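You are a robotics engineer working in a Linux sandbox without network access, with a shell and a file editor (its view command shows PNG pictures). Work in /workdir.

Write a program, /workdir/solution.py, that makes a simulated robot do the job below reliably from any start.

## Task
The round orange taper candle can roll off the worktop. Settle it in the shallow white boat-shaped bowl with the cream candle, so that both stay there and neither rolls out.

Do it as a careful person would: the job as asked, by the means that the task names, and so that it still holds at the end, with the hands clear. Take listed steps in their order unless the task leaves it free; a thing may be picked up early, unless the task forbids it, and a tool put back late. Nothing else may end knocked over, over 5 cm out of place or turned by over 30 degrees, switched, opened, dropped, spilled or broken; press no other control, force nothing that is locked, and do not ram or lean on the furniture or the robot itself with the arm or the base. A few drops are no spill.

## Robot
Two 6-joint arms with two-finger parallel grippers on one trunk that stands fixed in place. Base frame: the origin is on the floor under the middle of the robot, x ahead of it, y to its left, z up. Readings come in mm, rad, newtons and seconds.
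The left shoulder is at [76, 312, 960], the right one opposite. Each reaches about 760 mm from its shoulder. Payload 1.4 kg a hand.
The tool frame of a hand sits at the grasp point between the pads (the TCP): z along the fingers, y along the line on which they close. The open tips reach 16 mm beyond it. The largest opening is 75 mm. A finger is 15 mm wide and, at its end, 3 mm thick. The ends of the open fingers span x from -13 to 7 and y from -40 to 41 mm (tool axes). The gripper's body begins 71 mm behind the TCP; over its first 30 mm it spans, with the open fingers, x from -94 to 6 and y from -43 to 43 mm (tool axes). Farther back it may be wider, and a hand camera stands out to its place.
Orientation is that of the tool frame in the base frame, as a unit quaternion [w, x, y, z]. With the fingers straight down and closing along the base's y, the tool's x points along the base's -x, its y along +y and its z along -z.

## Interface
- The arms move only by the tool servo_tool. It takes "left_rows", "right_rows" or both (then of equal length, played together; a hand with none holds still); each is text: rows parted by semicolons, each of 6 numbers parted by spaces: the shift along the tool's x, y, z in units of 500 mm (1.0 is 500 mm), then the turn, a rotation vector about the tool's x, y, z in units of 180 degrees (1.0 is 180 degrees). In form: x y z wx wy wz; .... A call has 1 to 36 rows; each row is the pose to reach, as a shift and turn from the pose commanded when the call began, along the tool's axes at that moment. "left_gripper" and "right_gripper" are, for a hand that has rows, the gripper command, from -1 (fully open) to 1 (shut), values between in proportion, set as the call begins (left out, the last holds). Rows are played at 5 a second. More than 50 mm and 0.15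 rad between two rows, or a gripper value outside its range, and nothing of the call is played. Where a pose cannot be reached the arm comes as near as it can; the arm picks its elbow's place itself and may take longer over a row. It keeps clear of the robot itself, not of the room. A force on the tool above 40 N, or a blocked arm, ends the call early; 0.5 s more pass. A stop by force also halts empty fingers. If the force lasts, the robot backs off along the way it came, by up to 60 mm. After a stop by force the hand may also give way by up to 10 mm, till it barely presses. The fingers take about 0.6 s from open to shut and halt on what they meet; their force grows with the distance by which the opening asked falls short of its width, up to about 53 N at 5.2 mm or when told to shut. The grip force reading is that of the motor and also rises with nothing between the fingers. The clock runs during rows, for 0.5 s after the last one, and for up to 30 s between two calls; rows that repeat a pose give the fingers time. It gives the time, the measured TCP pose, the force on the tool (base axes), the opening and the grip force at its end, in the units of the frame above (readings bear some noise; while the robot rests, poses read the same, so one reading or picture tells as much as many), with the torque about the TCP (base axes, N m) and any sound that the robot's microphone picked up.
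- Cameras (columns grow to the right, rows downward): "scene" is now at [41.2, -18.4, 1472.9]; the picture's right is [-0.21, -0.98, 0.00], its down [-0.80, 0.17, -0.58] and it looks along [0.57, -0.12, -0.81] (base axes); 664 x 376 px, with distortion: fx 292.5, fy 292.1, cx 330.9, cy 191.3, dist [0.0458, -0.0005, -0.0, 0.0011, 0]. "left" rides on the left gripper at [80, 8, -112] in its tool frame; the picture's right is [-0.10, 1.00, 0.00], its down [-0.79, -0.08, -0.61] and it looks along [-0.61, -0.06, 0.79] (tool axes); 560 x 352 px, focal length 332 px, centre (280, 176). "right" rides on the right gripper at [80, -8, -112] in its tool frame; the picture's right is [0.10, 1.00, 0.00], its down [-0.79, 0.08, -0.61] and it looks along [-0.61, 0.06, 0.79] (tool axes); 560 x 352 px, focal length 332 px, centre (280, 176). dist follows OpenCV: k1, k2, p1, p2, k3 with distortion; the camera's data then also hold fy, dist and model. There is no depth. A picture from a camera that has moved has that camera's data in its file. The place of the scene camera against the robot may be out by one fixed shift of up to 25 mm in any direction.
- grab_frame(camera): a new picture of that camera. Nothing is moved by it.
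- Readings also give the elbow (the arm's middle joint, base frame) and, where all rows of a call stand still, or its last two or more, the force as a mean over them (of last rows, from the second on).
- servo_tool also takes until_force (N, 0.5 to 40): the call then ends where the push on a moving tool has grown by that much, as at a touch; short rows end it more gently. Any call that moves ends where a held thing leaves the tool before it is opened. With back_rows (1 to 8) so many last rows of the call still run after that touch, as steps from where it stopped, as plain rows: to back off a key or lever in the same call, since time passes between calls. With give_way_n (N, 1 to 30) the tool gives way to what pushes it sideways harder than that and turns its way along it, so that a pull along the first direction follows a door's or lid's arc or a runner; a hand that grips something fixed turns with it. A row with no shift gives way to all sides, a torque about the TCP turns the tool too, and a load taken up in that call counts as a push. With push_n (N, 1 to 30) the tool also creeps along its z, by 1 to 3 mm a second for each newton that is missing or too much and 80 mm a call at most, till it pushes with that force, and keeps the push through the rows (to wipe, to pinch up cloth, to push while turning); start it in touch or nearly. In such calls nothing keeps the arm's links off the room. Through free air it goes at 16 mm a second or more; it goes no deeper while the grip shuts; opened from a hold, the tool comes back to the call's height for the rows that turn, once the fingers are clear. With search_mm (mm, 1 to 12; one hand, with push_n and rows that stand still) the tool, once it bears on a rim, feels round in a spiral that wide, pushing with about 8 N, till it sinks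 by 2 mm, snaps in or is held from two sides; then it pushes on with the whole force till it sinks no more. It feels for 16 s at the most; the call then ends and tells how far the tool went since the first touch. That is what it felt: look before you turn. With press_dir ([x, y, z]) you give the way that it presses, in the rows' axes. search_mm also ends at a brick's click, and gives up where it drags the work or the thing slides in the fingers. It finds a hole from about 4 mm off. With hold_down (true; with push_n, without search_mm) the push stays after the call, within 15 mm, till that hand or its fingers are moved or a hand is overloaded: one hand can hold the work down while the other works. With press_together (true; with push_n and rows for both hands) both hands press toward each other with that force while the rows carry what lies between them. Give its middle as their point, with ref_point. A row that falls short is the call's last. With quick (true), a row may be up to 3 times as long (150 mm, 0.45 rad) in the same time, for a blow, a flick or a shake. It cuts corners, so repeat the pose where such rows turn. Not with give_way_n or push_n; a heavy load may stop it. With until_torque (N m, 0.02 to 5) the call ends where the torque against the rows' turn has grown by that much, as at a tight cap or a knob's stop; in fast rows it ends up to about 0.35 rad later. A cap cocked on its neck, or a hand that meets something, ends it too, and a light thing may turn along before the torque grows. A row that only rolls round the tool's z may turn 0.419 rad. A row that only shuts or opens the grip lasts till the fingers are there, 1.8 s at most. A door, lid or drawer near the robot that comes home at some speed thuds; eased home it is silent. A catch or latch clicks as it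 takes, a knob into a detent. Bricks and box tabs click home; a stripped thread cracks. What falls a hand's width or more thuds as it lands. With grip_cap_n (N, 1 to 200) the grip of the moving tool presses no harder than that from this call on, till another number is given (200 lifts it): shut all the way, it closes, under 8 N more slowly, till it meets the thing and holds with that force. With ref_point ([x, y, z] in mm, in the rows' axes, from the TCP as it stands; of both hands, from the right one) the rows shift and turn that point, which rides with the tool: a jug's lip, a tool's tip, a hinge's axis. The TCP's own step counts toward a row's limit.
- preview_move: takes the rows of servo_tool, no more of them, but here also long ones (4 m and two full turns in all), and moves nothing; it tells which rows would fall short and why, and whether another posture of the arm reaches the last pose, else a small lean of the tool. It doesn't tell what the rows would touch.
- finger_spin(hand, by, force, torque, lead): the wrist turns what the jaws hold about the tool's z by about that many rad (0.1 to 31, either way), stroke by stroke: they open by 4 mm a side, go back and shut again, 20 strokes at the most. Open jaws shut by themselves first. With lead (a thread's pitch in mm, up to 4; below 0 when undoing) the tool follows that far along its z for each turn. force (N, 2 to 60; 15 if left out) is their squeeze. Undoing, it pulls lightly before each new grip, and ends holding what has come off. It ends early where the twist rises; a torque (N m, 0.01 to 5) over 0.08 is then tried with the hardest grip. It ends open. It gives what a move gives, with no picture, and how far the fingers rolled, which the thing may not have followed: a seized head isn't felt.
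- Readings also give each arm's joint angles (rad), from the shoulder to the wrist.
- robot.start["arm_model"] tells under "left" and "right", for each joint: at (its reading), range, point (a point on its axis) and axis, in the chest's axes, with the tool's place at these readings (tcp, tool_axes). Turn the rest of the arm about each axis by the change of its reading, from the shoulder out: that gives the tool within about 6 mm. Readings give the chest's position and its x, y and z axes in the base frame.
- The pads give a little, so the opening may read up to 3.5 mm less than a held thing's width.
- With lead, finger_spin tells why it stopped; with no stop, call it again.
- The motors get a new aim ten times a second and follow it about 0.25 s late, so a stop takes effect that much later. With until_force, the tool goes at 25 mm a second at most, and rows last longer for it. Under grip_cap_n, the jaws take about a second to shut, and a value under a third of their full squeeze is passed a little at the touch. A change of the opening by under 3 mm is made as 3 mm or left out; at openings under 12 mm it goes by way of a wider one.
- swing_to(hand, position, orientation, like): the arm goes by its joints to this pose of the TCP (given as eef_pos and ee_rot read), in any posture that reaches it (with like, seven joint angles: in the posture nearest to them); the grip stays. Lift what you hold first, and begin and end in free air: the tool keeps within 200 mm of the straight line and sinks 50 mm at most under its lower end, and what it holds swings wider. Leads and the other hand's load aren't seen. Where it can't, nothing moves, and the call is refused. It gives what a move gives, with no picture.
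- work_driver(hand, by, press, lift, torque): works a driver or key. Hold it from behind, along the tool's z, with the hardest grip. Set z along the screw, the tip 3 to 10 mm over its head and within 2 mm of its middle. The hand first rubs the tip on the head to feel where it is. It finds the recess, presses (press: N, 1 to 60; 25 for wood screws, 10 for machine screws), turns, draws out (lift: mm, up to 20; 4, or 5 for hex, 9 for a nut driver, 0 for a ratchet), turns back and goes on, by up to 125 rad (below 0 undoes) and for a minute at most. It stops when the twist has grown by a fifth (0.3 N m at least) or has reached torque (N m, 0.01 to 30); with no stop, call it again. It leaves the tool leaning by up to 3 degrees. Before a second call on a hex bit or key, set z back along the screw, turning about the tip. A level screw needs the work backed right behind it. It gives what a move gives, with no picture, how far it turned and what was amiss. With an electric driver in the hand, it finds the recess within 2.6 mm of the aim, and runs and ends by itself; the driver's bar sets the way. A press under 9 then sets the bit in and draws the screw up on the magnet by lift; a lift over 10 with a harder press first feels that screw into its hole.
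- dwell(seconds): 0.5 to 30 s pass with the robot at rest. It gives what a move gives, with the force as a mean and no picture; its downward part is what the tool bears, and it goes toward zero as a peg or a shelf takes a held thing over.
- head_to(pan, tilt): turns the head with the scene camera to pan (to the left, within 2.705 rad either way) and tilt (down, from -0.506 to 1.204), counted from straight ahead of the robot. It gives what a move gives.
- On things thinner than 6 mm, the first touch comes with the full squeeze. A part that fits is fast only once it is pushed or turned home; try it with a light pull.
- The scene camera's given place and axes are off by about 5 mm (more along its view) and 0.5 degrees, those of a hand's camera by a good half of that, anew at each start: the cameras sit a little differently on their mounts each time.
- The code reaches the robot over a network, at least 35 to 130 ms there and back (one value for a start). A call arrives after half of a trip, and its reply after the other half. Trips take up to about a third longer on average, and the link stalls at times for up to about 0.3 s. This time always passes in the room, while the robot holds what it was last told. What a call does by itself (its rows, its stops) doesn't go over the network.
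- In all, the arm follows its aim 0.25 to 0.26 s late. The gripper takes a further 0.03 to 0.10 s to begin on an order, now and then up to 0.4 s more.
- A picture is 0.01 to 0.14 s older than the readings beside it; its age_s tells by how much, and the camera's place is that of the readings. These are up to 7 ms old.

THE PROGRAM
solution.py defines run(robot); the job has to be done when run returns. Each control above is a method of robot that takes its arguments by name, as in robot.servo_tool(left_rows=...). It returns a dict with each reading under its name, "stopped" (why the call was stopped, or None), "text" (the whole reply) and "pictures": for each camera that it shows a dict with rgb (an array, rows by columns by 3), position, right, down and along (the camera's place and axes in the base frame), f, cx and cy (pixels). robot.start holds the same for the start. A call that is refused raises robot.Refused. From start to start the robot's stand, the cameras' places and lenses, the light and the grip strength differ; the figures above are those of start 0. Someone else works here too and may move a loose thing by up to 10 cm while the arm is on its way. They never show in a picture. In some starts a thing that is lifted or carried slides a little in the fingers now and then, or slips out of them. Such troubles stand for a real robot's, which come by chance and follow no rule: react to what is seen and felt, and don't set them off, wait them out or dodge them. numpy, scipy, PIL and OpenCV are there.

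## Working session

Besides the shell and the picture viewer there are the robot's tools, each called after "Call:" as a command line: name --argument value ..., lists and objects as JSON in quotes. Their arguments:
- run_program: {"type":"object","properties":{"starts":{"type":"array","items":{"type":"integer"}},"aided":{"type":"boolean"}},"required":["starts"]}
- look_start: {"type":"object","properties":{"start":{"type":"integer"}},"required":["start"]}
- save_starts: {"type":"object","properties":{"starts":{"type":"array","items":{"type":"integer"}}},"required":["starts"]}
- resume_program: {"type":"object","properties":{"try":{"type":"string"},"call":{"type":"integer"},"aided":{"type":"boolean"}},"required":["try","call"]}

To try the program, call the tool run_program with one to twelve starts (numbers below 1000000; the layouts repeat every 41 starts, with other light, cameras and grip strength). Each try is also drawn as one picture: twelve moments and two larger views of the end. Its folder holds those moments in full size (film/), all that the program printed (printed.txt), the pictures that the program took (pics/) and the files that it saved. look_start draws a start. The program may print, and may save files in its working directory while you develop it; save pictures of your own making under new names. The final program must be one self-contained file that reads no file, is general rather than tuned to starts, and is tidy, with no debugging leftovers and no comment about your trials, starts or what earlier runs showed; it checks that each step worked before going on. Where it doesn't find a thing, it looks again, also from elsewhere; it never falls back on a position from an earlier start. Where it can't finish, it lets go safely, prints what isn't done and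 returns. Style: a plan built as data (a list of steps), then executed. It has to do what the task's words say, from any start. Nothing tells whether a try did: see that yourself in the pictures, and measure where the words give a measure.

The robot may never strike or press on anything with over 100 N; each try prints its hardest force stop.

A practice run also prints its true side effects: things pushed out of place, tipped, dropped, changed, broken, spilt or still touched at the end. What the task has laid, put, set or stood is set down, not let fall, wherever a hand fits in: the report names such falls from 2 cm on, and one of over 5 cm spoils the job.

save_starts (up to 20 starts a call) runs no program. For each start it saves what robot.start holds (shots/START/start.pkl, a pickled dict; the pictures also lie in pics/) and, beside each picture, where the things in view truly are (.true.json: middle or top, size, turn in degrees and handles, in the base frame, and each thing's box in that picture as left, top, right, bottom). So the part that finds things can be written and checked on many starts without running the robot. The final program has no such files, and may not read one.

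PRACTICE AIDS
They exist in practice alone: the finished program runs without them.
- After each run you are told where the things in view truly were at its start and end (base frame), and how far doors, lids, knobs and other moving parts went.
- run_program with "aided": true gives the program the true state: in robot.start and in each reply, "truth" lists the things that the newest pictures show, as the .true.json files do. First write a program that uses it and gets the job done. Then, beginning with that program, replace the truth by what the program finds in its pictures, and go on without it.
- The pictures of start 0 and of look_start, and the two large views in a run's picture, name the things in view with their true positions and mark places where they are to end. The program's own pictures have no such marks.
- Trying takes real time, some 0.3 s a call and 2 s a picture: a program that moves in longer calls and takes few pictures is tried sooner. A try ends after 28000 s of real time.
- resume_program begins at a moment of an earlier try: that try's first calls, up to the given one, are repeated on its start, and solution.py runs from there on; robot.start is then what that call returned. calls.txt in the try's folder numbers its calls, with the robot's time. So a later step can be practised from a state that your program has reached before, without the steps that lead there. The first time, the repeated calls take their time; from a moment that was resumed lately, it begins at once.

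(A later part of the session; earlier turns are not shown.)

View /workdir/pics/z.png

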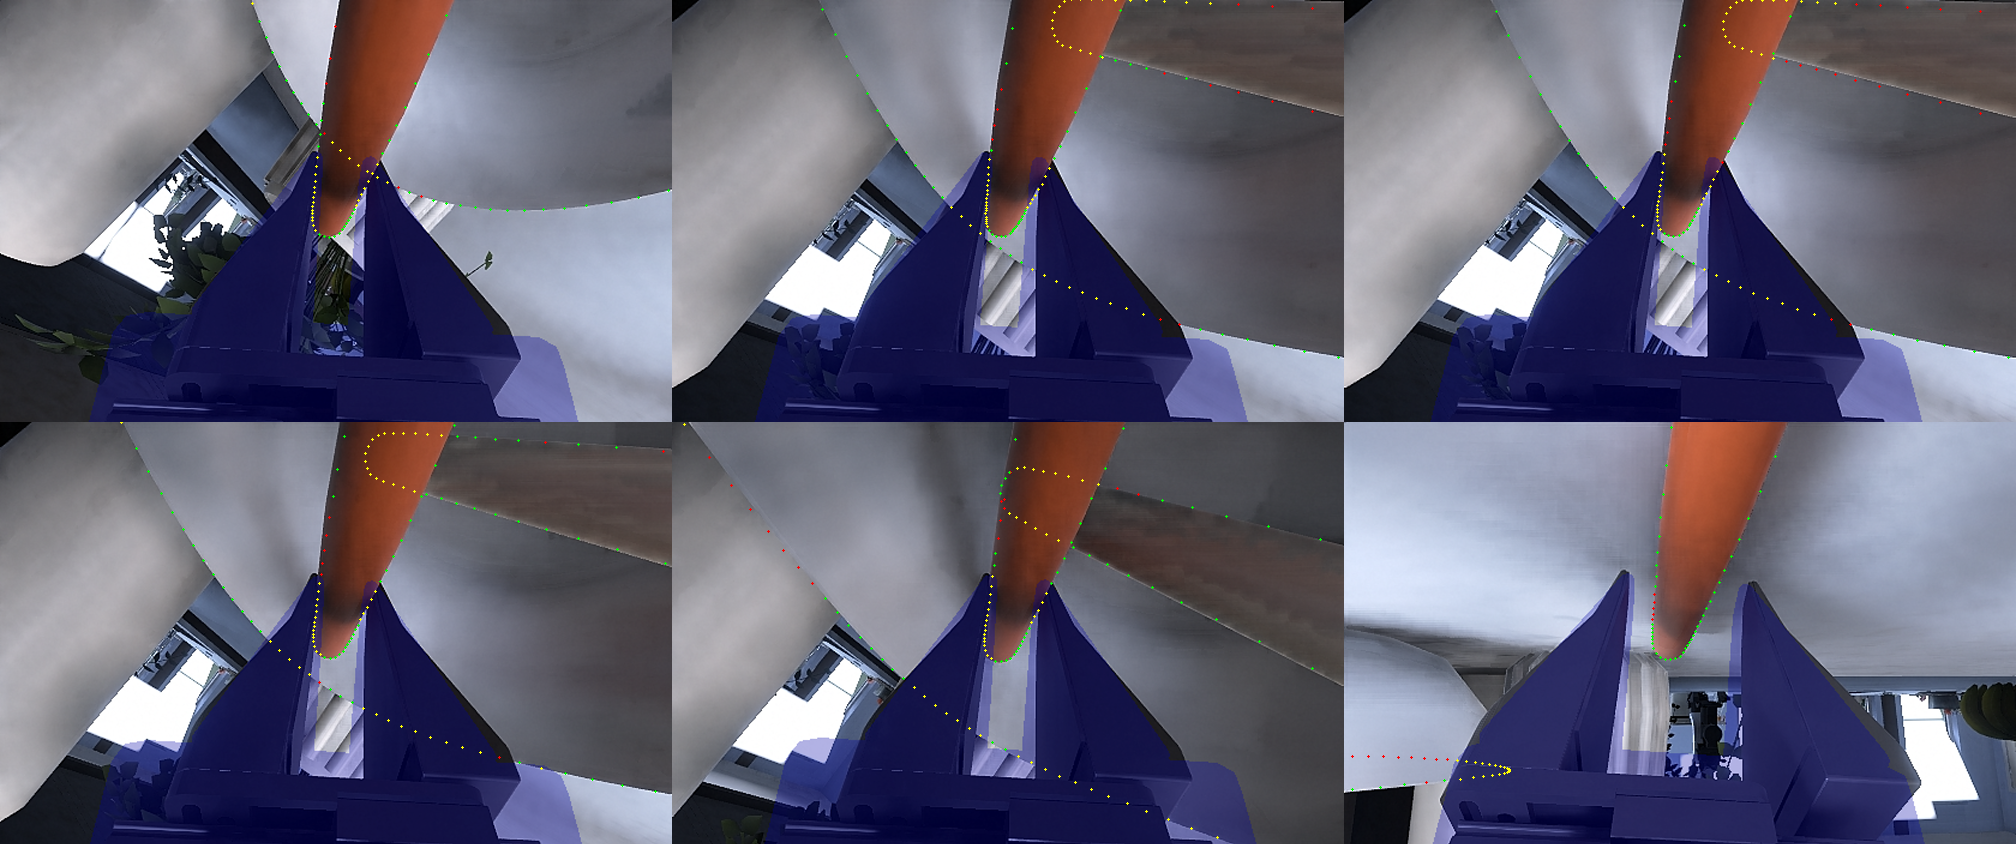

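```bash
cd /workdir/dev && cat p1_model.py
```

```text
"""Settle the orange taper candle in the boat-shaped bowl, with the cream candle.

One Gaussian belief holds the places of the things together with the errors of the arms and
cameras; every picture refines it by matching outlines to edges. Grips and arm poses are
searched against that belief for reach and clearance. Units: mm and rad, in the base frame.
"""
import cv2
import numpy as np
from scipy import ndimage
from scipy.spatial import cKDTree
from scipy.spatial.transform import Rotation

DEG = np.pi / 180
UP = np.array([0.0, 0.0, 1.0])
RNG = np.random.default_rng(0)

# ------------------------------------------------------------------ shapes

# A candle's frame sits at its middle, with x toward the wick. Rows: x, radius.
CANDLE_PROFILE = np.array([(-120, 9.7), (-85, 10.0), (20, 9.1), (60, 7.9), (109, 5.6), (120, 2.0)])
CANDLE_X = np.linspace(-114, 116, 24)
CANDLE_R = np.interp(CANDLE_X, *CANDLE_PROFILE.T)
LYING_HEIGHT, LYING_SLOPE = 8.6, -1.4 * DEG

# The bowl's frame sits under its middle, with x along its length. Its sides dip under its ends.
BOWL_RADII, BOWL_HEIGHT, BOWL_DIP, BOWL_WALL = np.array([154.4, 107.4]), 95.0, 12.0, 4.0
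BOWL_PROFILE = np.array([(0, 0), (.4, .001), (.58, .05), (.65, .1), (.735, .2), (.795, .3),
                         (.845, .4), (.885, .5), (.915, .6), (.965, .8), (1, 1)])

# The worktop's frame sits at its front right corner: x inward along the cabinet, y to the left.
USUAL_WORKTOP_HEIGHT, WORKTOP_THICKNESS = 910.0, 60.0

# A finger's cross-sections in the tool frame. Rows: z, thickness, least x.
FINGER = [(14, 3, -9), (7, 4, -13), (0, 5, -17), (-8, 7, -25), (-17, 10, -35), (-27, 14, -47),
          (-38, 18, -60), (-48, 22, -72), (-57, 25, -90)]
FINGER_CORNER = np.array([5.5, 0.0, 16.0])
FULL_OPENING = 75.0
BITE = 7.8      # how far the fingers' corner reaches past the axis of a candle that they grip


def rim_points(angle):
    return np.stack([BOWL_RADII[0] * np.cos(angle), BOWL_RADII[1] * np.sin(angle),
                     BOWL_HEIGHT - BOWL_DIP * np.sin(angle) ** 2], -1)


def bowl_section(points):
    """For points in the bowl's frame: share of the way out to the rim, and wall and rim heights."""
    unit = points[..., :2] / BOWL_RADII
    share = np.linalg.norm(unit, axis=-1) + 1e-9
    rim = BOWL_HEIGHT - BOWL_DIP * (unit[..., 1] / share) ** 2
    return share, rim * np.interp(share, *BOWL_PROFILE.T), rim


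class BowlField:
    """Distance from points in the bowl's frame to its shell, from a table for one quarter."""
    STEP, SHAPE, FAR = 4.0, (72, 60, 58), 125.0

    def __init__(self):
        rim = rim_points(np.linspace(0, np.pi / 2, 70))
        at = np.linspace(0, len(BOWL_PROFILE) - 1, 70)
        rings = [np.interp(at, np.arange(len(BOWL_PROFILE)), column) for column in BOWL_PROFILE.T]
        shell = np.concatenate([rim * [share, share, height] for share, height in zip(*rings)])
        nodes = np.moveaxis(np.indices(self.SHAPE), 0, -1) * self.STEP
        self.table = np.minimum(cKDTree(shell).query(nodes, distance_upper_bound=self.FAR)[0], self.FAR)

    def __call__(self, points):
        index = np.moveaxis(np.abs(points) / self.STEP, -1, 0)
        return ndimage.map_coordinates(self.table, index, order=1, cval=self.FAR)


def hand_parts(gap):
    """The hand as named groups of spheres (x, y, z, radius) in the tool frame."""
    parts = {name: [(x, sign * (gap / 2 + y), z, 2.0) for z, thick, back in FINGER
                    for x in np.linspace(4, back, (4 - back) // 12 + 2) for y in {thick - 2, 1}
                    if y == thick - 2 or x in (4, back)]
             for name, sign in (("finger", 1), ("thumb", -1))}
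    parts["body"] = [(x, y, z, 6.0) for x in np.linspace(0, -88, 7)
                     for z, half in ((-63, 44), (-80, 37), (-95, 37))
                     for y in np.linspace(-half, half, 5 if x == 0 else 2)]
    parts["wrist"] = [(-44, 0, z, 36) for z in (-125, -160, -195)]
    parts["camera"] = [(x, 0, -124, 11) for x in range(-5, 75, 15)] + [(87, 0, -121, 24)]
    return {name: np.array(spheres, float) for name, spheres in parts.items()}


# ------------------------------------------------------------------ geometry, on stacks of poses

def unit(v):
    return v / (np.linalg.norm(v, axis=-1, keepdims=True) + 1e-12)


def turn(rotvec):
    return Rotation.from_rotvec(rotvec).as_matrix()


def euler(axes, *angles):
    return Rotation.from_euler(axes, np.stack(np.broadcast_arrays(*angles), -1)).as_matrix()


def inverse(rot):
    return np.swapaxes(rot, -1, -2)


def rotate(rot, v):
    return (rot @ v[..., None])[..., 0]


def out_of(frame, points):
    """Points given in a frame (origin, axes), expressed in its parent."""
    return points @ inverse(frame[1]) + frame[0][..., None, :]


def into(frame, points):
    return (points - frame[0][..., None, :]) @ frame[1]


def direction(azimuth, slope):
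    return np.stack([np.cos(azimuth) * np.cos(slope), np.sin(azimuth) * np.cos(slope), np.sin(slope)], -1)


def line_values(middle, axis):
    """A candle as the belief stores it: middle, azimuth and slope."""
    return np.concatenate([middle, np.arctan2(axis[..., 1:2], axis[..., :1]), np.arcsin(axis[..., 2:])], -1)


def line_of(values):
    return values[..., :3], direction(values[..., 3], values[..., 4])


def carried(frame, line):
    """A line (middle, axis) given in a frame, expressed in its parent."""
    return frame[0] + rotate(frame[1], line[0]), rotate(frame[1], line[1])


def undone(frame):
    return -rotate(inverse(frame[1]), frame[0]), inverse(frame[1])


def candle_spine(middle, axis):
    return middle[..., None, :] + CANDLE_X[:, None] * axis[..., None, :]


def hold_for(grips, flip, bite=BITE):
    """The candle's values in the tool frame, from rows of: place along it, and pitch of the fingers against it.
    The camera is on the wick's side or, with a flip of -1, on the foot's."""
    along, pitch = grips.T
    axis = flip * direction(0 * pitch, -pitch)
    middle = FINGER_CORNER + bite * direction(0 * pitch, -pitch - np.pi / 2) - along[:, None] * axis
    return line_values(middle, axis)


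def rod_distance(points, start, end, radii):
    """Distance to a rod whose radii are spread evenly from its start to its end."""
    share = np.clip((points - start) @ (end - start) / np.sum((end - start) ** 2), 0, 1)
    offset = points - start - share[..., None] * (end - start)
    return np.linalg.norm(offset, axis=-1) - np.interp(share, np.linspace(0, 1, len(radii)), radii)


def corner_distance(a, b):
    """Signed distance to the quarter in which a and b are both negative."""
    return np.hypot(np.maximum(a, 0), np.maximum(b, 0)) + np.minimum(np.maximum(a, b), 0)


def short(value, wanted):
    return np.maximum(0, wanted - value)


def grid(*axes):
    return np.stack(np.meshgrid(*axes, indexing="ij"), -1).reshape(-1, len(axes))


def evolve(cost, crowd, spread, rounds=14, low=-np.inf, high=np.inf):
    """Minimise cost, which rates a stack of vectors, beginning with the given crowd."""
    costs = np.concatenate([cost(part) for part in np.array_split(crowd, len(crowd) // 3000 + 1)])
    for k in range(rounds):
        best = np.argsort(costs)[:24]
        a, b, c = crowd[best][RNG.integers(0, len(best), (3, 240))]
        noise = RNG.normal(size=a.shape) * spread * RNG.uniform(0.2, 1, (len(a), 1)) * 0.1 ** (k / rounds)
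        children = np.clip(a + RNG.uniform(0, 0.8, (len(a), 1)) * (b - c) + noise, low, high)
        crowd, costs = np.r_[crowd[best], children], np.r_[costs[best], cost(children)]
    return crowd[np.argmin(costs)], costs.min()


ARM_RADII = np.array([50, 48, 48, 58, 58, 44, 42, 44, 42, 38.0])


def arm_centres(points, axes):
    """A row of spheres from the shoulder to the wrist's motor, from each joint's point and axis."""
    shoulder, elbow, wrist, hinge, flange = np.moveaxis(points[:, 1:], 1, 0)
    crook = elbow + 55 * np.cross(unit(wrist - elbow), axes[:, 2])
    motor = hinge + 0.7 * axes[:, 4] * ((hinge - flange) * axes[:, 4]).sum(1, keepdims=True)
    return np.stack([*np.linspace(shoulder, elbow, 4), *np.linspace(crook, wrist, 4), hinge, motor], 1)


class Chain:
    """The kinematics of one arm, as its motors read."""
    JOINTS = [0, 1, 3, 4, 5, 6]
    LIMIT_MARGIN, LEAST_ELBOW_BEND = 0.09, 0.42

    def __init__(self, start, side):
        model = start["arm_model"][side]
        chest = np.array(start["chest position"]), np.array(start["chest axes"], float).T
        self.at = np.array(model["at"])[self.JOINTS]
        self.points = out_of(chest, np.array(model["point"])[self.JOINTS])
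        self.axes = unit(np.array(model["axis"])[self.JOINTS]) @ chest[1].T
        self.tcp = out_of(chest, np.array([model["tcp"]]))[0]
        self.tool = Rotation.from_matrix(chest[1] @ np.array(model["tool_axes"]).T).as_matrix()
        self.low, self.high = (np.array(model["range"])[self.JOINTS] + [self.LIMIT_MARGIN, -self.LIMIT_MARGIN]).T
        self.low[2] = self.LEAST_ELBOW_BEND
        self.home = np.array([0.0, 0.14, 2.06, np.pi - 2.2, np.pi / 2, 0.0])

    def links(self, q):
        """Tool position and axes, and each joint's point and axis."""
        rot, shift, points, axes = np.tile(np.eye(3), (len(q), 1, 1)), np.zeros((len(q), 3)), [], []
        for angle, point, axis in zip((q - self.at).T, self.points, self.axes):
            points.append(rot @ point + shift)
            axes.append(rot @ axis)
            rot = rot @ turn(angle[:, None] * axis)
            shift = points[-1] - rot @ point
        return rot @ self.tcp + shift, rot @ self.tool, np.stack(points, 1), np.stack(axes, 1)

    def true_links(self, q, errors):
        """The same with the arm's errors: joint offsets, which move the tool least at home, and a shift."""
        offsets = np.atleast_2d(errors)[:, :6]
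        shift = errors[..., 6:9] + self.links(self.home[None])[0] - self.links(self.home + offsets)[0]
        position, rot, points, axes = self.links(q + offsets)
        return position + shift, rot, points + shift[:, None], axes

    def solve(self, position, rot, errors, seed=None):
        """Joint readings that truly put the tool at these poses, and by how much they miss."""
        offsets = errors[:6]
        position = position - self.true_links(self.home[None], errors)[0] + self.links((self.home + offsets)[None])[0]
        q = np.broadcast_to([0.3, 0.6, 1.0, 0.8, np.pi / 2, 0.0] if seed is None else seed, (len(position), 6))
        for _ in range(12):
            at, tool, points, axes = self.links(q + offsets)
            miss = np.c_[position - at, 200 * Rotation.from_matrix(rot @ inverse(tool)).as_rotvec()]
            effect = np.concatenate([np.cross(axes, at[:, None] - points), 200 * axes], 2)
            wish = (effect @ miss[..., None])[..., 0]
            effect[(q <= self.low) & (wish < 0) | (q >= self.high) & (wish > 0)] = 0
            step = np.linalg.solve(effect @ inverse(effect) + 100 * np.eye(6), effect @ miss[..., None])[..., 0]
            step *= 0.5 / np.maximum(0.5, np.abs(step).max(1, keepdims=True))
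            q = np.clip(q + step, self.low, self.high)
        return q, np.linalg.norm(miss, axis=1)
```

```bash
cd /workdir/dev && cat p2_see.py
```

```text
# ------------------------------------------------------------------ belief

SIDES, THINGS = ("right", "left"), ("bowl", "candle", "cream", "worktop")
ARM_DOUBT = np.r_[np.array([0.5, 0.6, 0.6, 4, 3.5, 3.5]) * DEG, [5] * 3, [2] * 3, [0.3 * DEG] * 3]
DOUBT = {
    "scene": np.r_[[14] * 3, [0.5 * DEG] * 3],      # the head camera's shift and turn
    "right": ARM_DOUBT,                             # joint offsets, shift, the camera's shift and turn
    "left": ARM_DOUBT,
    "play": np.r_[[0.4] * 3, [0.15 * DEG] * 3],      # what differs from picture to picture
    "height": np.array([30.0]),                     # of the worktop
    "worktop": np.array([30, 30, 5 * DEG]),
    "bowl": np.array([30, 30, 10 * DEG]),
    "cream": np.array([5, 5, 4, 3 * DEG, 3 * DEG]),  # in the bowl's frame
    "candle": np.array([30, 30, 0.5, 10 * DEG, 0.3 * DEG]),  # over the worktop, or in the hand that holds it
}
ENDS = np.cumsum([len(doubt) for doubt in DOUBT.values()])
AT = {name: slice(end - len(doubt), end) for (name, doubt), end in zip(DOUBT.items(), ENDS)}
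ARM_DRIFT = np.r_[np.array([0.2, 0.2, 0.2, 0.4, 0.4, 0.4]) * DEG, [1] * 3, [0] * 6]    # after a move of 1 rad
FREE_CANDLE_DOUBT = np.array([8, 8, 8, 5 * DEG, 5 * DEG])
HELD_CANDLE_DOUBT = np.array([3, 1.5, 3, 1.5 * DEG, 3 * DEG])


class Belief:
    """Mean and covariance of all that is estimated. Methods with x take a stack of states."""

    def __init__(self, start):
        self.chains = {side: Chain(start, side) for side in SIDES}
        self.reading = start
        self.mean = np.zeros(ENDS[-1])
        self.mean[AT["height"]] = USUAL_WORKTOP_HEIGHT
        self.cov = np.diag(np.concatenate(list(DOUBT.values())) ** 2)
        self.known = set()
        self.holder = None

    def __getitem__(self, name):
        return self.mean[AT[name]]

    def reset(self, name, value, doubt):
        self.mean, self.cov = self.mean.copy(), self.cov.copy()
        self.mean[AT[name]] = value
        self.cov[AT[name]] = self.cov[:, AT[name]] = 0
        self.loosen(name, doubt)

    def loosen(self, name, doubt):
        self.cov[AT[name], AT[name]] += np.diag(np.square(doubt))

    def joints(self, side):
        return np.array(self.reading[side + "_joint angles"])[Chain.JOINTS]

    def gap(self, side):
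        return self.reading[side + "_finger_gap"]

    def hand(self, side, x=None):
        x = self.mean[None] if x is None else x
        at, tool = self.chains[side].true_links(self.joints(side)[None], x[:, AT[side]])[:2]
        return at + x[:, AT["play"]][:, :3], turn(x[:, AT["play"]][:, 3:]) @ tool

    def frame(self, thing, x=None):
        """Of the bowl or the worktop."""
        x = self.mean[None] if x is None else x
        values = x[:, AT[thing]]
        return np.c_[values[:, :2], x[:, AT["height"]]], turn(values[:, 2:] * UP)

    def line(self, thing, x=None):
        """Middle and axis of a candle."""
        x = self.mean[None] if x is None else x
        middle, axis = line_of(x[:, AT[thing]])
        if thing == "cream":
            return carried(self.frame("bowl", x), (middle, axis))
        if self.holder:
            return carried(self.hand(self.holder, x), (middle, axis))
        return middle + x[:, AT["height"]] * UP, axis

    def allow_for_nudges(self):
        """Loose things may have shifted since the last look, the candle most easily along its length."""
        self.loosen("bowl", [0.5, 0.5, 0.2 * DEG])
        self.loosen("cream", [0.5, 0.5, 0.3, 0.2 * DEG, 0.2 * DEG])
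        self.loosen("candle", [1, 0.2, 1, 0.2 * DEG, 2 * DEG] if self.holder else [1.5, 1.5, 0.2, DEG, 0.1 * DEG])
        slide = np.r_[(3 if self.holder else 7) * line_of(self["candle"])[1], 0, 0]
        self.cov[AT["candle"], AT["candle"]] += np.outer(slide, slide)

    def take(self, side):
        """The fingers have shut on the candle, which centres it between them."""
        middle, axis = (part[0] for part in carried(undone(self.hand(side)), self.line("candle")))
        self.holder = side
        self.reset("candle", line_values(middle * [1, 0, 1], unit(axis * [1, 0, 1])), HELD_CANDLE_DOUBT)

    def let_go(self, doubt):
        middle, axis = (part[0] for part in self.line("candle"))
        self.holder = None
        self.reset("candle", line_values(middle - self["height"] * UP, axis), doubt)


# ------------------------------------------------------------------ pictures

class Edges:
    """The edges of one channel of a picture, looked up by place and by the way they rise."""
    SECTORS = 16

    def __init__(self, channel, least, allowed=True):
        gy, gx = (ndimage.gaussian_filter(channel, 0.9, order=order) for order in ((1, 0), (0, 1)))
        size = np.hypot(gx, gy)
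        v, u = np.nonzero((size > max(least, 3 * np.percentile(size, 25))) & allowed)
        way = unit(np.c_[gx[v, u], gy[v, u]])
        ahead, behind = (ndimage.map_coordinates(size, [v + s * way[:, 1], u + s * way[:, 0]], order=1,
                                                 mode="nearest") for s in (1, -1))
        peak = (size[v, u] >= ahead) & (size[v, u] > behind)
        ridge = np.zeros(size.shape, np.uint8)
        ridge[v[peak], u[peak]] = 1
        _, labels, stats, _ = cv2.connectedComponentsWithStats(ridge)
        keep = peak & (stats[labels[v, u], cv2.CC_STAT_AREA] >= 6)
        shift = (ahead - behind)[keep] / (4 * size[v, u] - 2 * ahead - 2 * behind)[keep]
        self.pixels, self.way, self.shape = np.c_[u, v][keep], way[keep], size.shape
        self.places = np.r_[self.pixels + shift[:, None] * self.way, [[1e4, 1e4]]]
        self.tables = {}

    def table(self, signed):
        """For each sector and pixel, the index of the nearest edge that rises that way."""
        if signed not in self.tables:
            table = np.full((self.SECTORS, *self.shape), -1, np.int32)
            for k, angle in enumerate(np.arange(self.SECTORS) * 2 * np.pi / self.SECTORS):
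                agree = self.way @ [np.cos(angle), np.sin(angle)]
                chosen = np.flatnonzero((agree if signed else np.abs(agree)) > np.cos(24 * DEG))
                if len(chosen):
                    free = np.ones(self.shape, np.uint8)
                    free[self.pixels[chosen, 1], self.pixels[chosen, 0]] = 0
                    labels = cv2.distanceTransformWithLabels(free, cv2.DIST_L2, 5, labelType=cv2.DIST_LABEL_PIXEL)[1]
                    table[k] = chosen[labels - 1]
            self.tables[signed] = table
        return self.tables[signed]

    def nearest(self, rows, columns, normals, signed):
        angle = np.arctan2(normals[..., 1], normals[..., 0])
        sector = np.rint(angle * self.SECTORS / (2 * np.pi)).astype(int) % self.SECTORS
        return self.places[self.table(signed)[sector, rows, columns]]


class Picture:
    """One picture, with its edges and with what the robot itself covers."""

    def __init__(self, camera, data, belief):
        self.camera, self.data, self.belief = camera, data, belief
        red, green, blue = np.moveaxis(data["rgb"].astype(np.float32), -1, 0)
        grey = (red + green + blue) / 3
        level = np.percentile(grey, 85)
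        soft = [ndimage.gaussian_filter(c, 0.8) for c in (red, green, blue)]
        self.orange = (soft[0] > 1.45 * soft[1] + 4) & (soft[0] > 1.7 * soft[2] + 4) & (soft[1] > 0.85 * soft[2])
        self.orange = ndimage.binary_opening(self.orange)
        near_orange = ndimage.binary_dilation(self.orange, iterations=3)
        redness = (red - green) / (red + green + 0.15 * level)
        fringe = (ndimage.binary_dilation(ndimage.gaussian_filter(redness, 0.8) > 0.11, iterations=2)
                  & ~ndimage.binary_erosion(self.orange, iterations=3, border_value=1))
        leafy = ndimage.binary_opening((soft[1] > 1.08 * soft[0] + 1) & (soft[1] > 1.2 * soft[2] + 1))
        plain = ~near_orange & ~ndimage.binary_dilation(leafy, iterations=3)
        light = Edges(grey / level, 0.012, plain)
        self.edges = {"bowl": light, "worktop": light,
                      "candle": Edges(redness, 0.018, fringe),
                      "cream": Edges((0.5 * (red + green) - blue) / level, 0.008, plain)}
        self.shape = grey.shape
        self.covered = self.robot_mask()
        self.hidden = {thing: self.covered | near_orange for thing in self.edges}
        self.hidden["candle"] = self.covered & ~(ndimage.binary_dilation(self.orange) & (camera == "scene"))

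    def eye(self, x):
        """The camera's frame under each state."""
        position = np.array(self.data["position"], float)
        rot = np.array([self.data[key] for key in ("right", "down", "along")], float).T
        if self.camera == "scene":
            errors = x[:, AT["scene"]] + 0.3 * x[:, AT["play"]]
            return position + errors[:, :3], turn(errors[:, 3:]) @ rot
        q = self.belief.joints(self.camera)
        read_at, read_rot = (part[0] for part in self.belief.chains[self.camera].links(q[None])[:2])
        at, tool = self.belief.hand(self.camera, x)
        mount = x[:, AT[self.camera]][:, 9:]
        return (at + rotate(tool, (position - read_at) @ read_rot + mount[:, :3]),
                tool @ turn(mount[:, 3:]) @ read_rot.T @ rot)

    def project(self, eye, points):
        """Pixels and depths."""
        local = into(eye, points)
        depth = local[..., 2]
        a, b = (np.clip(local[..., k] / np.maximum(depth, 10), -3, 3) for k in (0, 1))
        if "dist" in self.data:
            k1, k2, p1, p2, k3 = self.data["dist"]
            r = a * a + b * b
            gain = 1 + r * (k1 + r * (k2 + r * k3))
            a, b = a * gain + 2 * p1 * a * b + p2 * (r + 2 * a * a), b * gain + p1 * (r + 2 * b * b) + 2 * p2 * a * b
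        f = self.data["f"]
        return np.stack([f * a + self.data["cx"], self.data.get("fy", f) * b + self.data["cy"]], -1), depth

    def on_level(self, pixels, height):
        """Where the rays of these pixels meet a level plane."""
        f = self.data["f"]
        matrix = np.array([[f, 0, self.data["cx"]], [0, self.data.get("fy", f), self.data["cy"]], [0, 0, 1]])
        flat = cv2.undistortPoints(pixels[:, None].astype(float), matrix, np.array(self.data.get("dist", [0.0] * 5)))
        origin, rot = (part[0] for part in self.eye(self.belief.mean[None]))
        rays = np.c_[flat[:, 0], np.ones(len(flat))] @ rot.T
        return origin + rays * ((height - origin[2]) / np.minimum(rays[:, 2], -0.05))[:, None]

    def robot_mask(self):
        mask = np.zeros(self.shape, np.uint8)
        eye = self.eye(self.belief.mean[None])
        ring = direction(np.linspace(0, 2 * np.pi, 10), np.zeros(10))[:, :2]
        for side, chain in self.belief.chains.items():
            at, tool, *joints = chain.true_links(self.belief.joints(side)[None], self.belief[side])
            own = side == self.camera
            groups = [(out_of((at, tool), spheres[:, :3]), spheres[:, 3] + (0.5 if own else 12))
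                      for name, spheres in hand_parts(self.belief.gap(side)).items()
                      if not (own and name in ("wrist", "camera"))]
            if not own:
                arm = arm_centres(*joints)
                groups += [(arm[:, k:k + 2], ARM_RADII[k:k + 2] + 8) for k in range(len(ARM_RADII) - 1)]
            for centres, radii in groups:
                pixels, depth = (part[0] for part in self.project(eye, centres))
                if depth.min() > 30:
                    blob = pixels[:, None] + (self.data["f"] * radii / depth)[:, None, None] * ring
                    cv2.fillConvexPoly(mask, cv2.convexHull(np.rint(blob).astype(np.int32).reshape(-1, 2)), 1)
        return mask > 0


class Outline:
    """Marks along the outline that a thing shows in a picture, under any state."""
    RINGS = np.array([(x, r * np.cos(a), r * np.sin(a)) for x, r in CANDLE_PROFILE
                      for a in np.linspace(0, 2 * np.pi, 32, endpoint=False)])

    def __init__(self, picture, thing, x, cull=True):
        self.picture, self.thing = picture, thing
        eye = picture.eye(x[None])
        if thing == "bowl":
            angle = np.linspace(0, 2 * np.pi, 80, endpoint=False)
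            self.marks, ahead = rim_points(angle), rim_points(angle + 0.01)
        elif thing == "worktop":
            steps = np.arange(15, 560, 20.0)[:, None]
            self.marks = np.r_[steps * [1, 0, 0], steps * [0, 1, 0] - WORKTOP_THICKNESS * UP]
            ahead = self.marks + np.repeat([[1, 0, 0], [0, -1, 0]], len(steps), 0)
        else:
            self.marks, ahead = self.candle_marks(x, eye)
        self.ahead = self.marks + unit(ahead - self.marks)
        if cull and thing != "bowl" and "bowl" in picture.belief.known:
            shown = ~self.behind_bowl(out_of(self.frame(x[None], eye), self.marks)[0], x, eye[0][0])
            self.marks, self.ahead = self.marks[shown], self.ahead[shown]

    def frame(self, x, eye):
        belief = self.picture.belief
        if self.thing in ("bowl", "worktop"):
            return belief.frame(self.thing, x)
        middle, axis = belief.line(self.thing, x)
        across = unit(np.cross(axis, middle - eye[0]))
        return middle, np.stack([axis, across, np.cross(axis, across)], -1)

    def candle_marks(self, x, eye, count=64):
        """Marks round the silhouette, closer together at its ends."""
        rays = self.RINGS - into(self.frame(x[None], eye), eye[0])[0]
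        along = unit((unit(rays[0]) + unit(rays[-1])) * [1, 0, 1])
        flat = np.c_[rays @ np.cross([0, 1, 0], along), rays[:, 1]] / np.maximum(rays @ along, 1)[:, None]
        hull = cv2.convexHull(1000 * flat.astype(np.float32), clockwise=True, returnPoints=False)[:, 0]
        corners = self.RINGS[np.r_[hull, hull[0]]]
        sides = np.diff(corners, axis=0)
        lengths = np.r_[0, np.cumsum(np.linalg.norm(sides * [1, 3, 3], axis=1))]
        at = np.linspace(0, lengths[-1], count, endpoint=False)
        marks = np.stack([np.interp(at, lengths, column) for column in corners.T], 1)
        return marks, marks + sides[np.minimum(np.searchsorted(lengths, at, "right"), len(sides)) - 1]

    def behind_bowl(self, points, x, origin):
        ranges = np.minimum(np.arange(6, 420, 3.0), np.linalg.norm(origin - points, axis=1, keepdims=True))
        rays = points[:, None] + unit(origin - points)[:, None] * ranges[..., None]
        local = into(tuple(part[0] for part in self.picture.belief.frame("bowl", x[None])), rays)
        share, wall, rim = bowl_section(local)
        inside, low = (share < 1) & (local[..., 2] > wall), local[..., 2] < rim + 2
        return ((inside[:, 1:] != inside[:, :-1]) & low[:, 1:]).any(1)

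    def pixels(self, x):
        """For each state and mark: its pixel, the outline's normal there, and its depth."""
        eye = self.picture.eye(x)
        frame = self.frame(x, eye)
        pixels, depth = self.picture.project(eye, out_of(frame, self.marks))
        along = unit(self.picture.project(eye, out_of(frame, self.ahead))[0] - pixels)
        return pixels, np.stack([along[..., 1], -along[..., 0]], -1), depth

    def compare(self, x):
        """For each state and mark: its offset from the nearest like edge, its normal and depth,
        and whether it is in view."""
        pixels, normals, depth = self.pixels(x)
        height, width = self.picture.shape
        columns, rows = np.moveaxis(np.rint(pixels).astype(int), -1, 0)
        shown = (depth > 30) & (columns > 2) & (rows > 2) & (columns < width - 3) & (rows < height - 3)
        columns, rows = np.clip(columns, 0, width - 1), np.clip(rows, 0, height - 1)
        edges = self.picture.edges[self.thing].nearest(rows, columns, normals, self.thing != "bowl")
        return pixels - edges, normals, depth, shown & ~self.picture.hidden[self.thing][rows, columns]

    def misfit(self, x, reach):
        offsets, _, depth, shown = self.compare(x)
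        reach = np.hypot(reach, 1.5 * self.picture.data["f"] / np.maximum(depth, 30))
        return np.where(shown, np.minimum(np.linalg.norm(offsets, axis=-1) / reach, 1), 0.75).sum(1)

    def support(self, x):
        """How many marks are in view, and the share of them that lie on an edge."""
        offsets, _, depth, shown = (part[0] for part in self.compare(x[None]))
        near = np.linalg.norm(offsets, axis=-1) < np.hypot(1.5, 1.2 * self.picture.data["f"] / np.maximum(depth, 30))
        return int(shown.sum()), (near & shown).sum() / max(1, shown.sum())


def effect_on(outlines, x):
    """How each value of the state moves each mark along its normal."""
    steps = np.concatenate(list(DOUBT.values())) * 1e-3
    columns = []
    for outline in outlines:
        pixels, normals, _ = outline.pixels(np.r_[x[None], x + np.diag(steps)])
        columns.append(((pixels[1:] - pixels[0]) * normals[0]).sum(-1) / steps[:, None])
    return np.concatenate(columns, 1).T


def match(picture, things):
    """The belief's mean and covariance after this picture; the belief itself is left as it is."""
    prior, cov = picture.belief.mean, picture.belief.cov
    outlines = [Outline(picture, thing, prior) for thing in things]
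    root = np.linalg.cholesky(cov)
    shown = np.concatenate([outline.compare(prior[None])[3][0] for outline in outlines])
    if not shown.any():
        return prior, cov
    _, sizes, ways = np.linalg.svd(effect_on(outlines, prior)[shown] @ root / np.sqrt(shown.sum()), full_matrices=False)
    basis = ways[:max(1, (sizes > 0.5).sum())] @ root.T
    crowd = np.r_[np.zeros((1, len(basis))), RNG.normal(size=(int(np.clip(600 * sizes[0], 500, 12000)), len(basis)))]
    reach = np.clip(0.4 * sizes[0], 3, 7)
    best, _ = evolve(lambda z: sum(outline.misfit(prior + z @ basis, reach) for outline in outlines)
                     + 0.25 * (z * z).sum(1), crowd, 0.3, 10 if sizes[0] < 5 else 20)
    x = prior + best @ basis
    for reach in (5, 4, 3, 3, 2.5, 2.5, 2.5):
        outlines = [Outline(picture, thing, x) for thing in things]
        offsets, normals, depth, shown = (np.concatenate(parts, 1)[0]
                                          for parts in zip(*(outline.compare(x[None]) for outline in outlines)))
        per_mm = picture.data["f"] / np.maximum(depth, 30)
        trust = shown * np.maximum(0, 1 - (offsets ** 2).sum(1) / (reach ** 2 + (1.5 * per_mm) ** 2))
        weight = trust / np.hypot(2.0 if picture.camera == "scene" else 1.3, 1.3 * per_mm)
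        effect = effect_on(outlines, x) * weight[:, None]
        gain = np.linalg.solve(effect @ cov @ effect.T + np.eye(len(weight)), effect @ cov).T
        x = prior + gain @ (effect @ (x - prior) - weight * (offsets * normals).sum(1))
    cov = cov - gain @ effect @ cov
    return x, (cov + cov.T) / 2


def leaning_in_bowl(feet):
    """Candles that rest in the bowl, in its frame, from rows of: the foot's x and y, and the azimuth."""
    foot = np.c_[feet[:, :2], bowl_section(feet)[1] + BOWL_WALL + 10]
    level = direction(feet[:, 2], 0 * feet[:, 2])
    spans = np.arange(60, 232, 4.0)
    share, wall, _ = bowl_section(foot[:, None] + spans[:, None] * level[:, None])
    rise = wall + 11 - foot[:, 2:]
    touches = (share < 1.03) & (np.hypot(spans, rise) < 245)
    axis = direction(feet[:, 2], np.where(touches, np.arctan2(rise, spans), -1).max(1))
    return line_values(foot + 120 * axis, axis)


def guesses(picture, thing):
    """Ways to search a whole picture for a thing. Each: a crowd of parameters, their spread,
    the map from them to the thing's values, and the doubt about what is found."""
    belief = picture.belief
    feet = grid(np.arange(-110, 111, 10), np.arange(-70, 71, 10), np.arange(0, 360, 6) * DEG)
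    feet = feet[bowl_section(feet)[0] < 0.8]
    if thing == "worktop":
        crowd = grid(np.arange(200, 700, 14), np.arange(-750, 100, 14), np.arange(-30, 31, 3) * DEG)
        corners = np.c_[crowd[:, :2], np.full(len(crowd), belief["height"])], turn(crowd[:, 2:] * UP)
        bowl = into(corners, belief.frame("bowl")[0])[:, 0]
        return [(crowd[(bowl[:, :2] > 90).all(1)], [8, 8, 2 * DEG], lambda v: v, DOUBT[thing])]
    if thing == "bowl":
        crowd = grid(np.arange(350, 900, 11), np.arange(-550, 550, 11), np.arange(0, 180, 15) * DEG)
        if thing in belief.known:
            crowd = belief[thing] + grid(*[np.arange(-120, 121, 8)] * 2, np.arange(-60, 61, 10) * DEG)
        return [(crowd, [8, 8, 8 * DEG], lambda v: v, DOUBT[thing])]
    if thing == "cream":
        return [(feet, [6, 6, 4 * DEG], leaning_in_bowl, DOUBT[thing])]
    if belief.holder:
        flip = np.sign(np.cos(belief[thing][3]))
        grips = grid(np.arange(-104, 105, 8), np.arange(-60, 90, 4) * DEG, np.arange(0, 19, 3))
        return [(grips, [6, 3 * DEG, 2], lambda v: hold_for(v[:, :2], flip, np.clip(v[:, 2:], 0, 20)),
                 HELD_CANDLE_DOUBT)]
    rows, columns = np.nonzero(picture.orange)
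    if len(rows) < 20:
        return []
    chosen = RNG.integers(0, len(rows), 15000)
    spots = picture.on_level(np.c_[columns, rows][chosen], belief["height"][0] + LYING_HEIGHT)
    azimuth = RNG.uniform(-np.pi, np.pi, len(spots))
    lying = np.c_[spots[:, :2], azimuth]
    ways = [(lying, [8, 8, 4 * DEG],
             lambda v: np.c_[v[:, :2], np.full(len(v), LYING_HEIGHT), v[:, 2], np.full(len(v), LYING_SLOPE)],
             DOUBT[thing])]
    if "bowl" in belief.known:
        def in_bowl(v):
            values = leaning_in_bowl(v) + np.abs(v[:, 3:]) * [0, 0, 1, 0, 0]
            values[:, :3] = out_of(belief.frame("bowl"), values[:, :3])[0] - belief["height"] * UP
            return values + [0, 0, 0, belief["bowl"][2], 0]
        ways.append((np.c_[feet, RNG.uniform(0, 20, len(feet))], [6, 6, 4 * DEG, 3], in_bowl, FREE_CANDLE_DOUBT))
    return ways


def candidates(picture, thing):
    """Search the whole picture for a thing; gives its likeliest values, each with its doubt."""
    mean = picture.belief.mean
    found = []
    for crowd, spread, to_values, doubt in guesses(picture, thing):
        def states(parameters):
            x = np.tile(mean, (len(parameters), 1))
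            x[:, AT[thing]] = to_values(parameters)
            return x

        def misfits(outline, reach):
            return lambda parameters: outline.misfit(states(parameters), reach)

        rough = misfits(Outline(picture, thing, states(crowd[len(crowd) // 2][None])[0], cull=False), 5)
        ranked = crowd[np.argsort(np.concatenate([rough(part) for part in np.array_split(crowd, 20)]))]
        for _ in range(8):
            near = (np.abs(ranked - ranked[0]) < 3 * np.array(spread)).all(1)
            fine = misfits(Outline(picture, thing, states(ranked[:1])[0], cull=False), 3)
            best, misfit = evolve(fine, ranked[near][:100], np.array(spread), 6)
            found.append((misfit, to_values(best[None])[0], doubt))
            ranked = ranked[~near]
            if not len(ranked):
                break
    return [entry[1:] for entry in sorted(found, key=lambda entry: entry[0])[:4]]


ENOUGH_MARKS = 14
SUPPORT_TO_KEEP, SUPPORT_TO_FIND, SUPPORT_BEYOND_DOUBT = 0.55, 0.75, 0.85


def locate(picture, thing, count_now, share_now):
    """Search the picture for a thing anew; the best find goes into the belief if it beats the present fit."""
    belief = picture.belief
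    before = belief.mean, belief.cov
    best, most = before, 1.25 * count_now * share_now ** 3
    enough = ENOUGH_MARKS if thing == "candle" and belief.holder == picture.camera else 2 * ENOUGH_MARKS
    for values, doubt in candidates(picture, thing):
        belief.reset(thing, values, doubt)
        x, cov = match(picture, [thing])
        belief.mean, belief.cov = before
        count, share = Outline(picture, thing, x).support(x)
        if count >= enough and share >= max(SUPPORT_TO_FIND, share_now) and count * share ** 3 > most:
            best, most = (x, cov), count * share ** 3
    belief.mean, belief.cov = best
    return best is not before


def absorb(picture):
    """Update the belief with a picture; a thing that is not where it was is searched for.
    Gives the things that the picture confirms."""
    belief = picture.belief
    belief.reset("play", 0, DOUBT["play"])
    seen, support = [thing for thing in THINGS if thing in belief.known], {}
    while seen:
        x, cov = match(picture, seen)
        support.update({thing: Outline(picture, thing, x).support(x) for thing in seen})
        fitting = [thing for thing in seen if support[thing][0] >= ENOUGH_MARKS and support[thing][1] >= SUPPORT_TO_KEEP]
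        if fitting == seen:
            belief.mean, belief.cov = x, cov
            break
        seen = fitting
    seen = set(seen)
    for thing in THINGS:
        count, share = support.get(thing, (0, 0))
        if thing in belief.known:
            in_view = count >= ENOUGH_MARKS / 2
            if thing == "worktop" or (share >= SUPPORT_BEYOND_DOUBT if in_view else thing != "candle"):
                continue
        may_search = thing == "candle" or picture.camera == "scene" and (thing == "bowl" or "bowl" in seen)
        if may_search and locate(picture, thing, count, share):
            belief.known.add(thing)
            seen.add(thing)
    return seen
```

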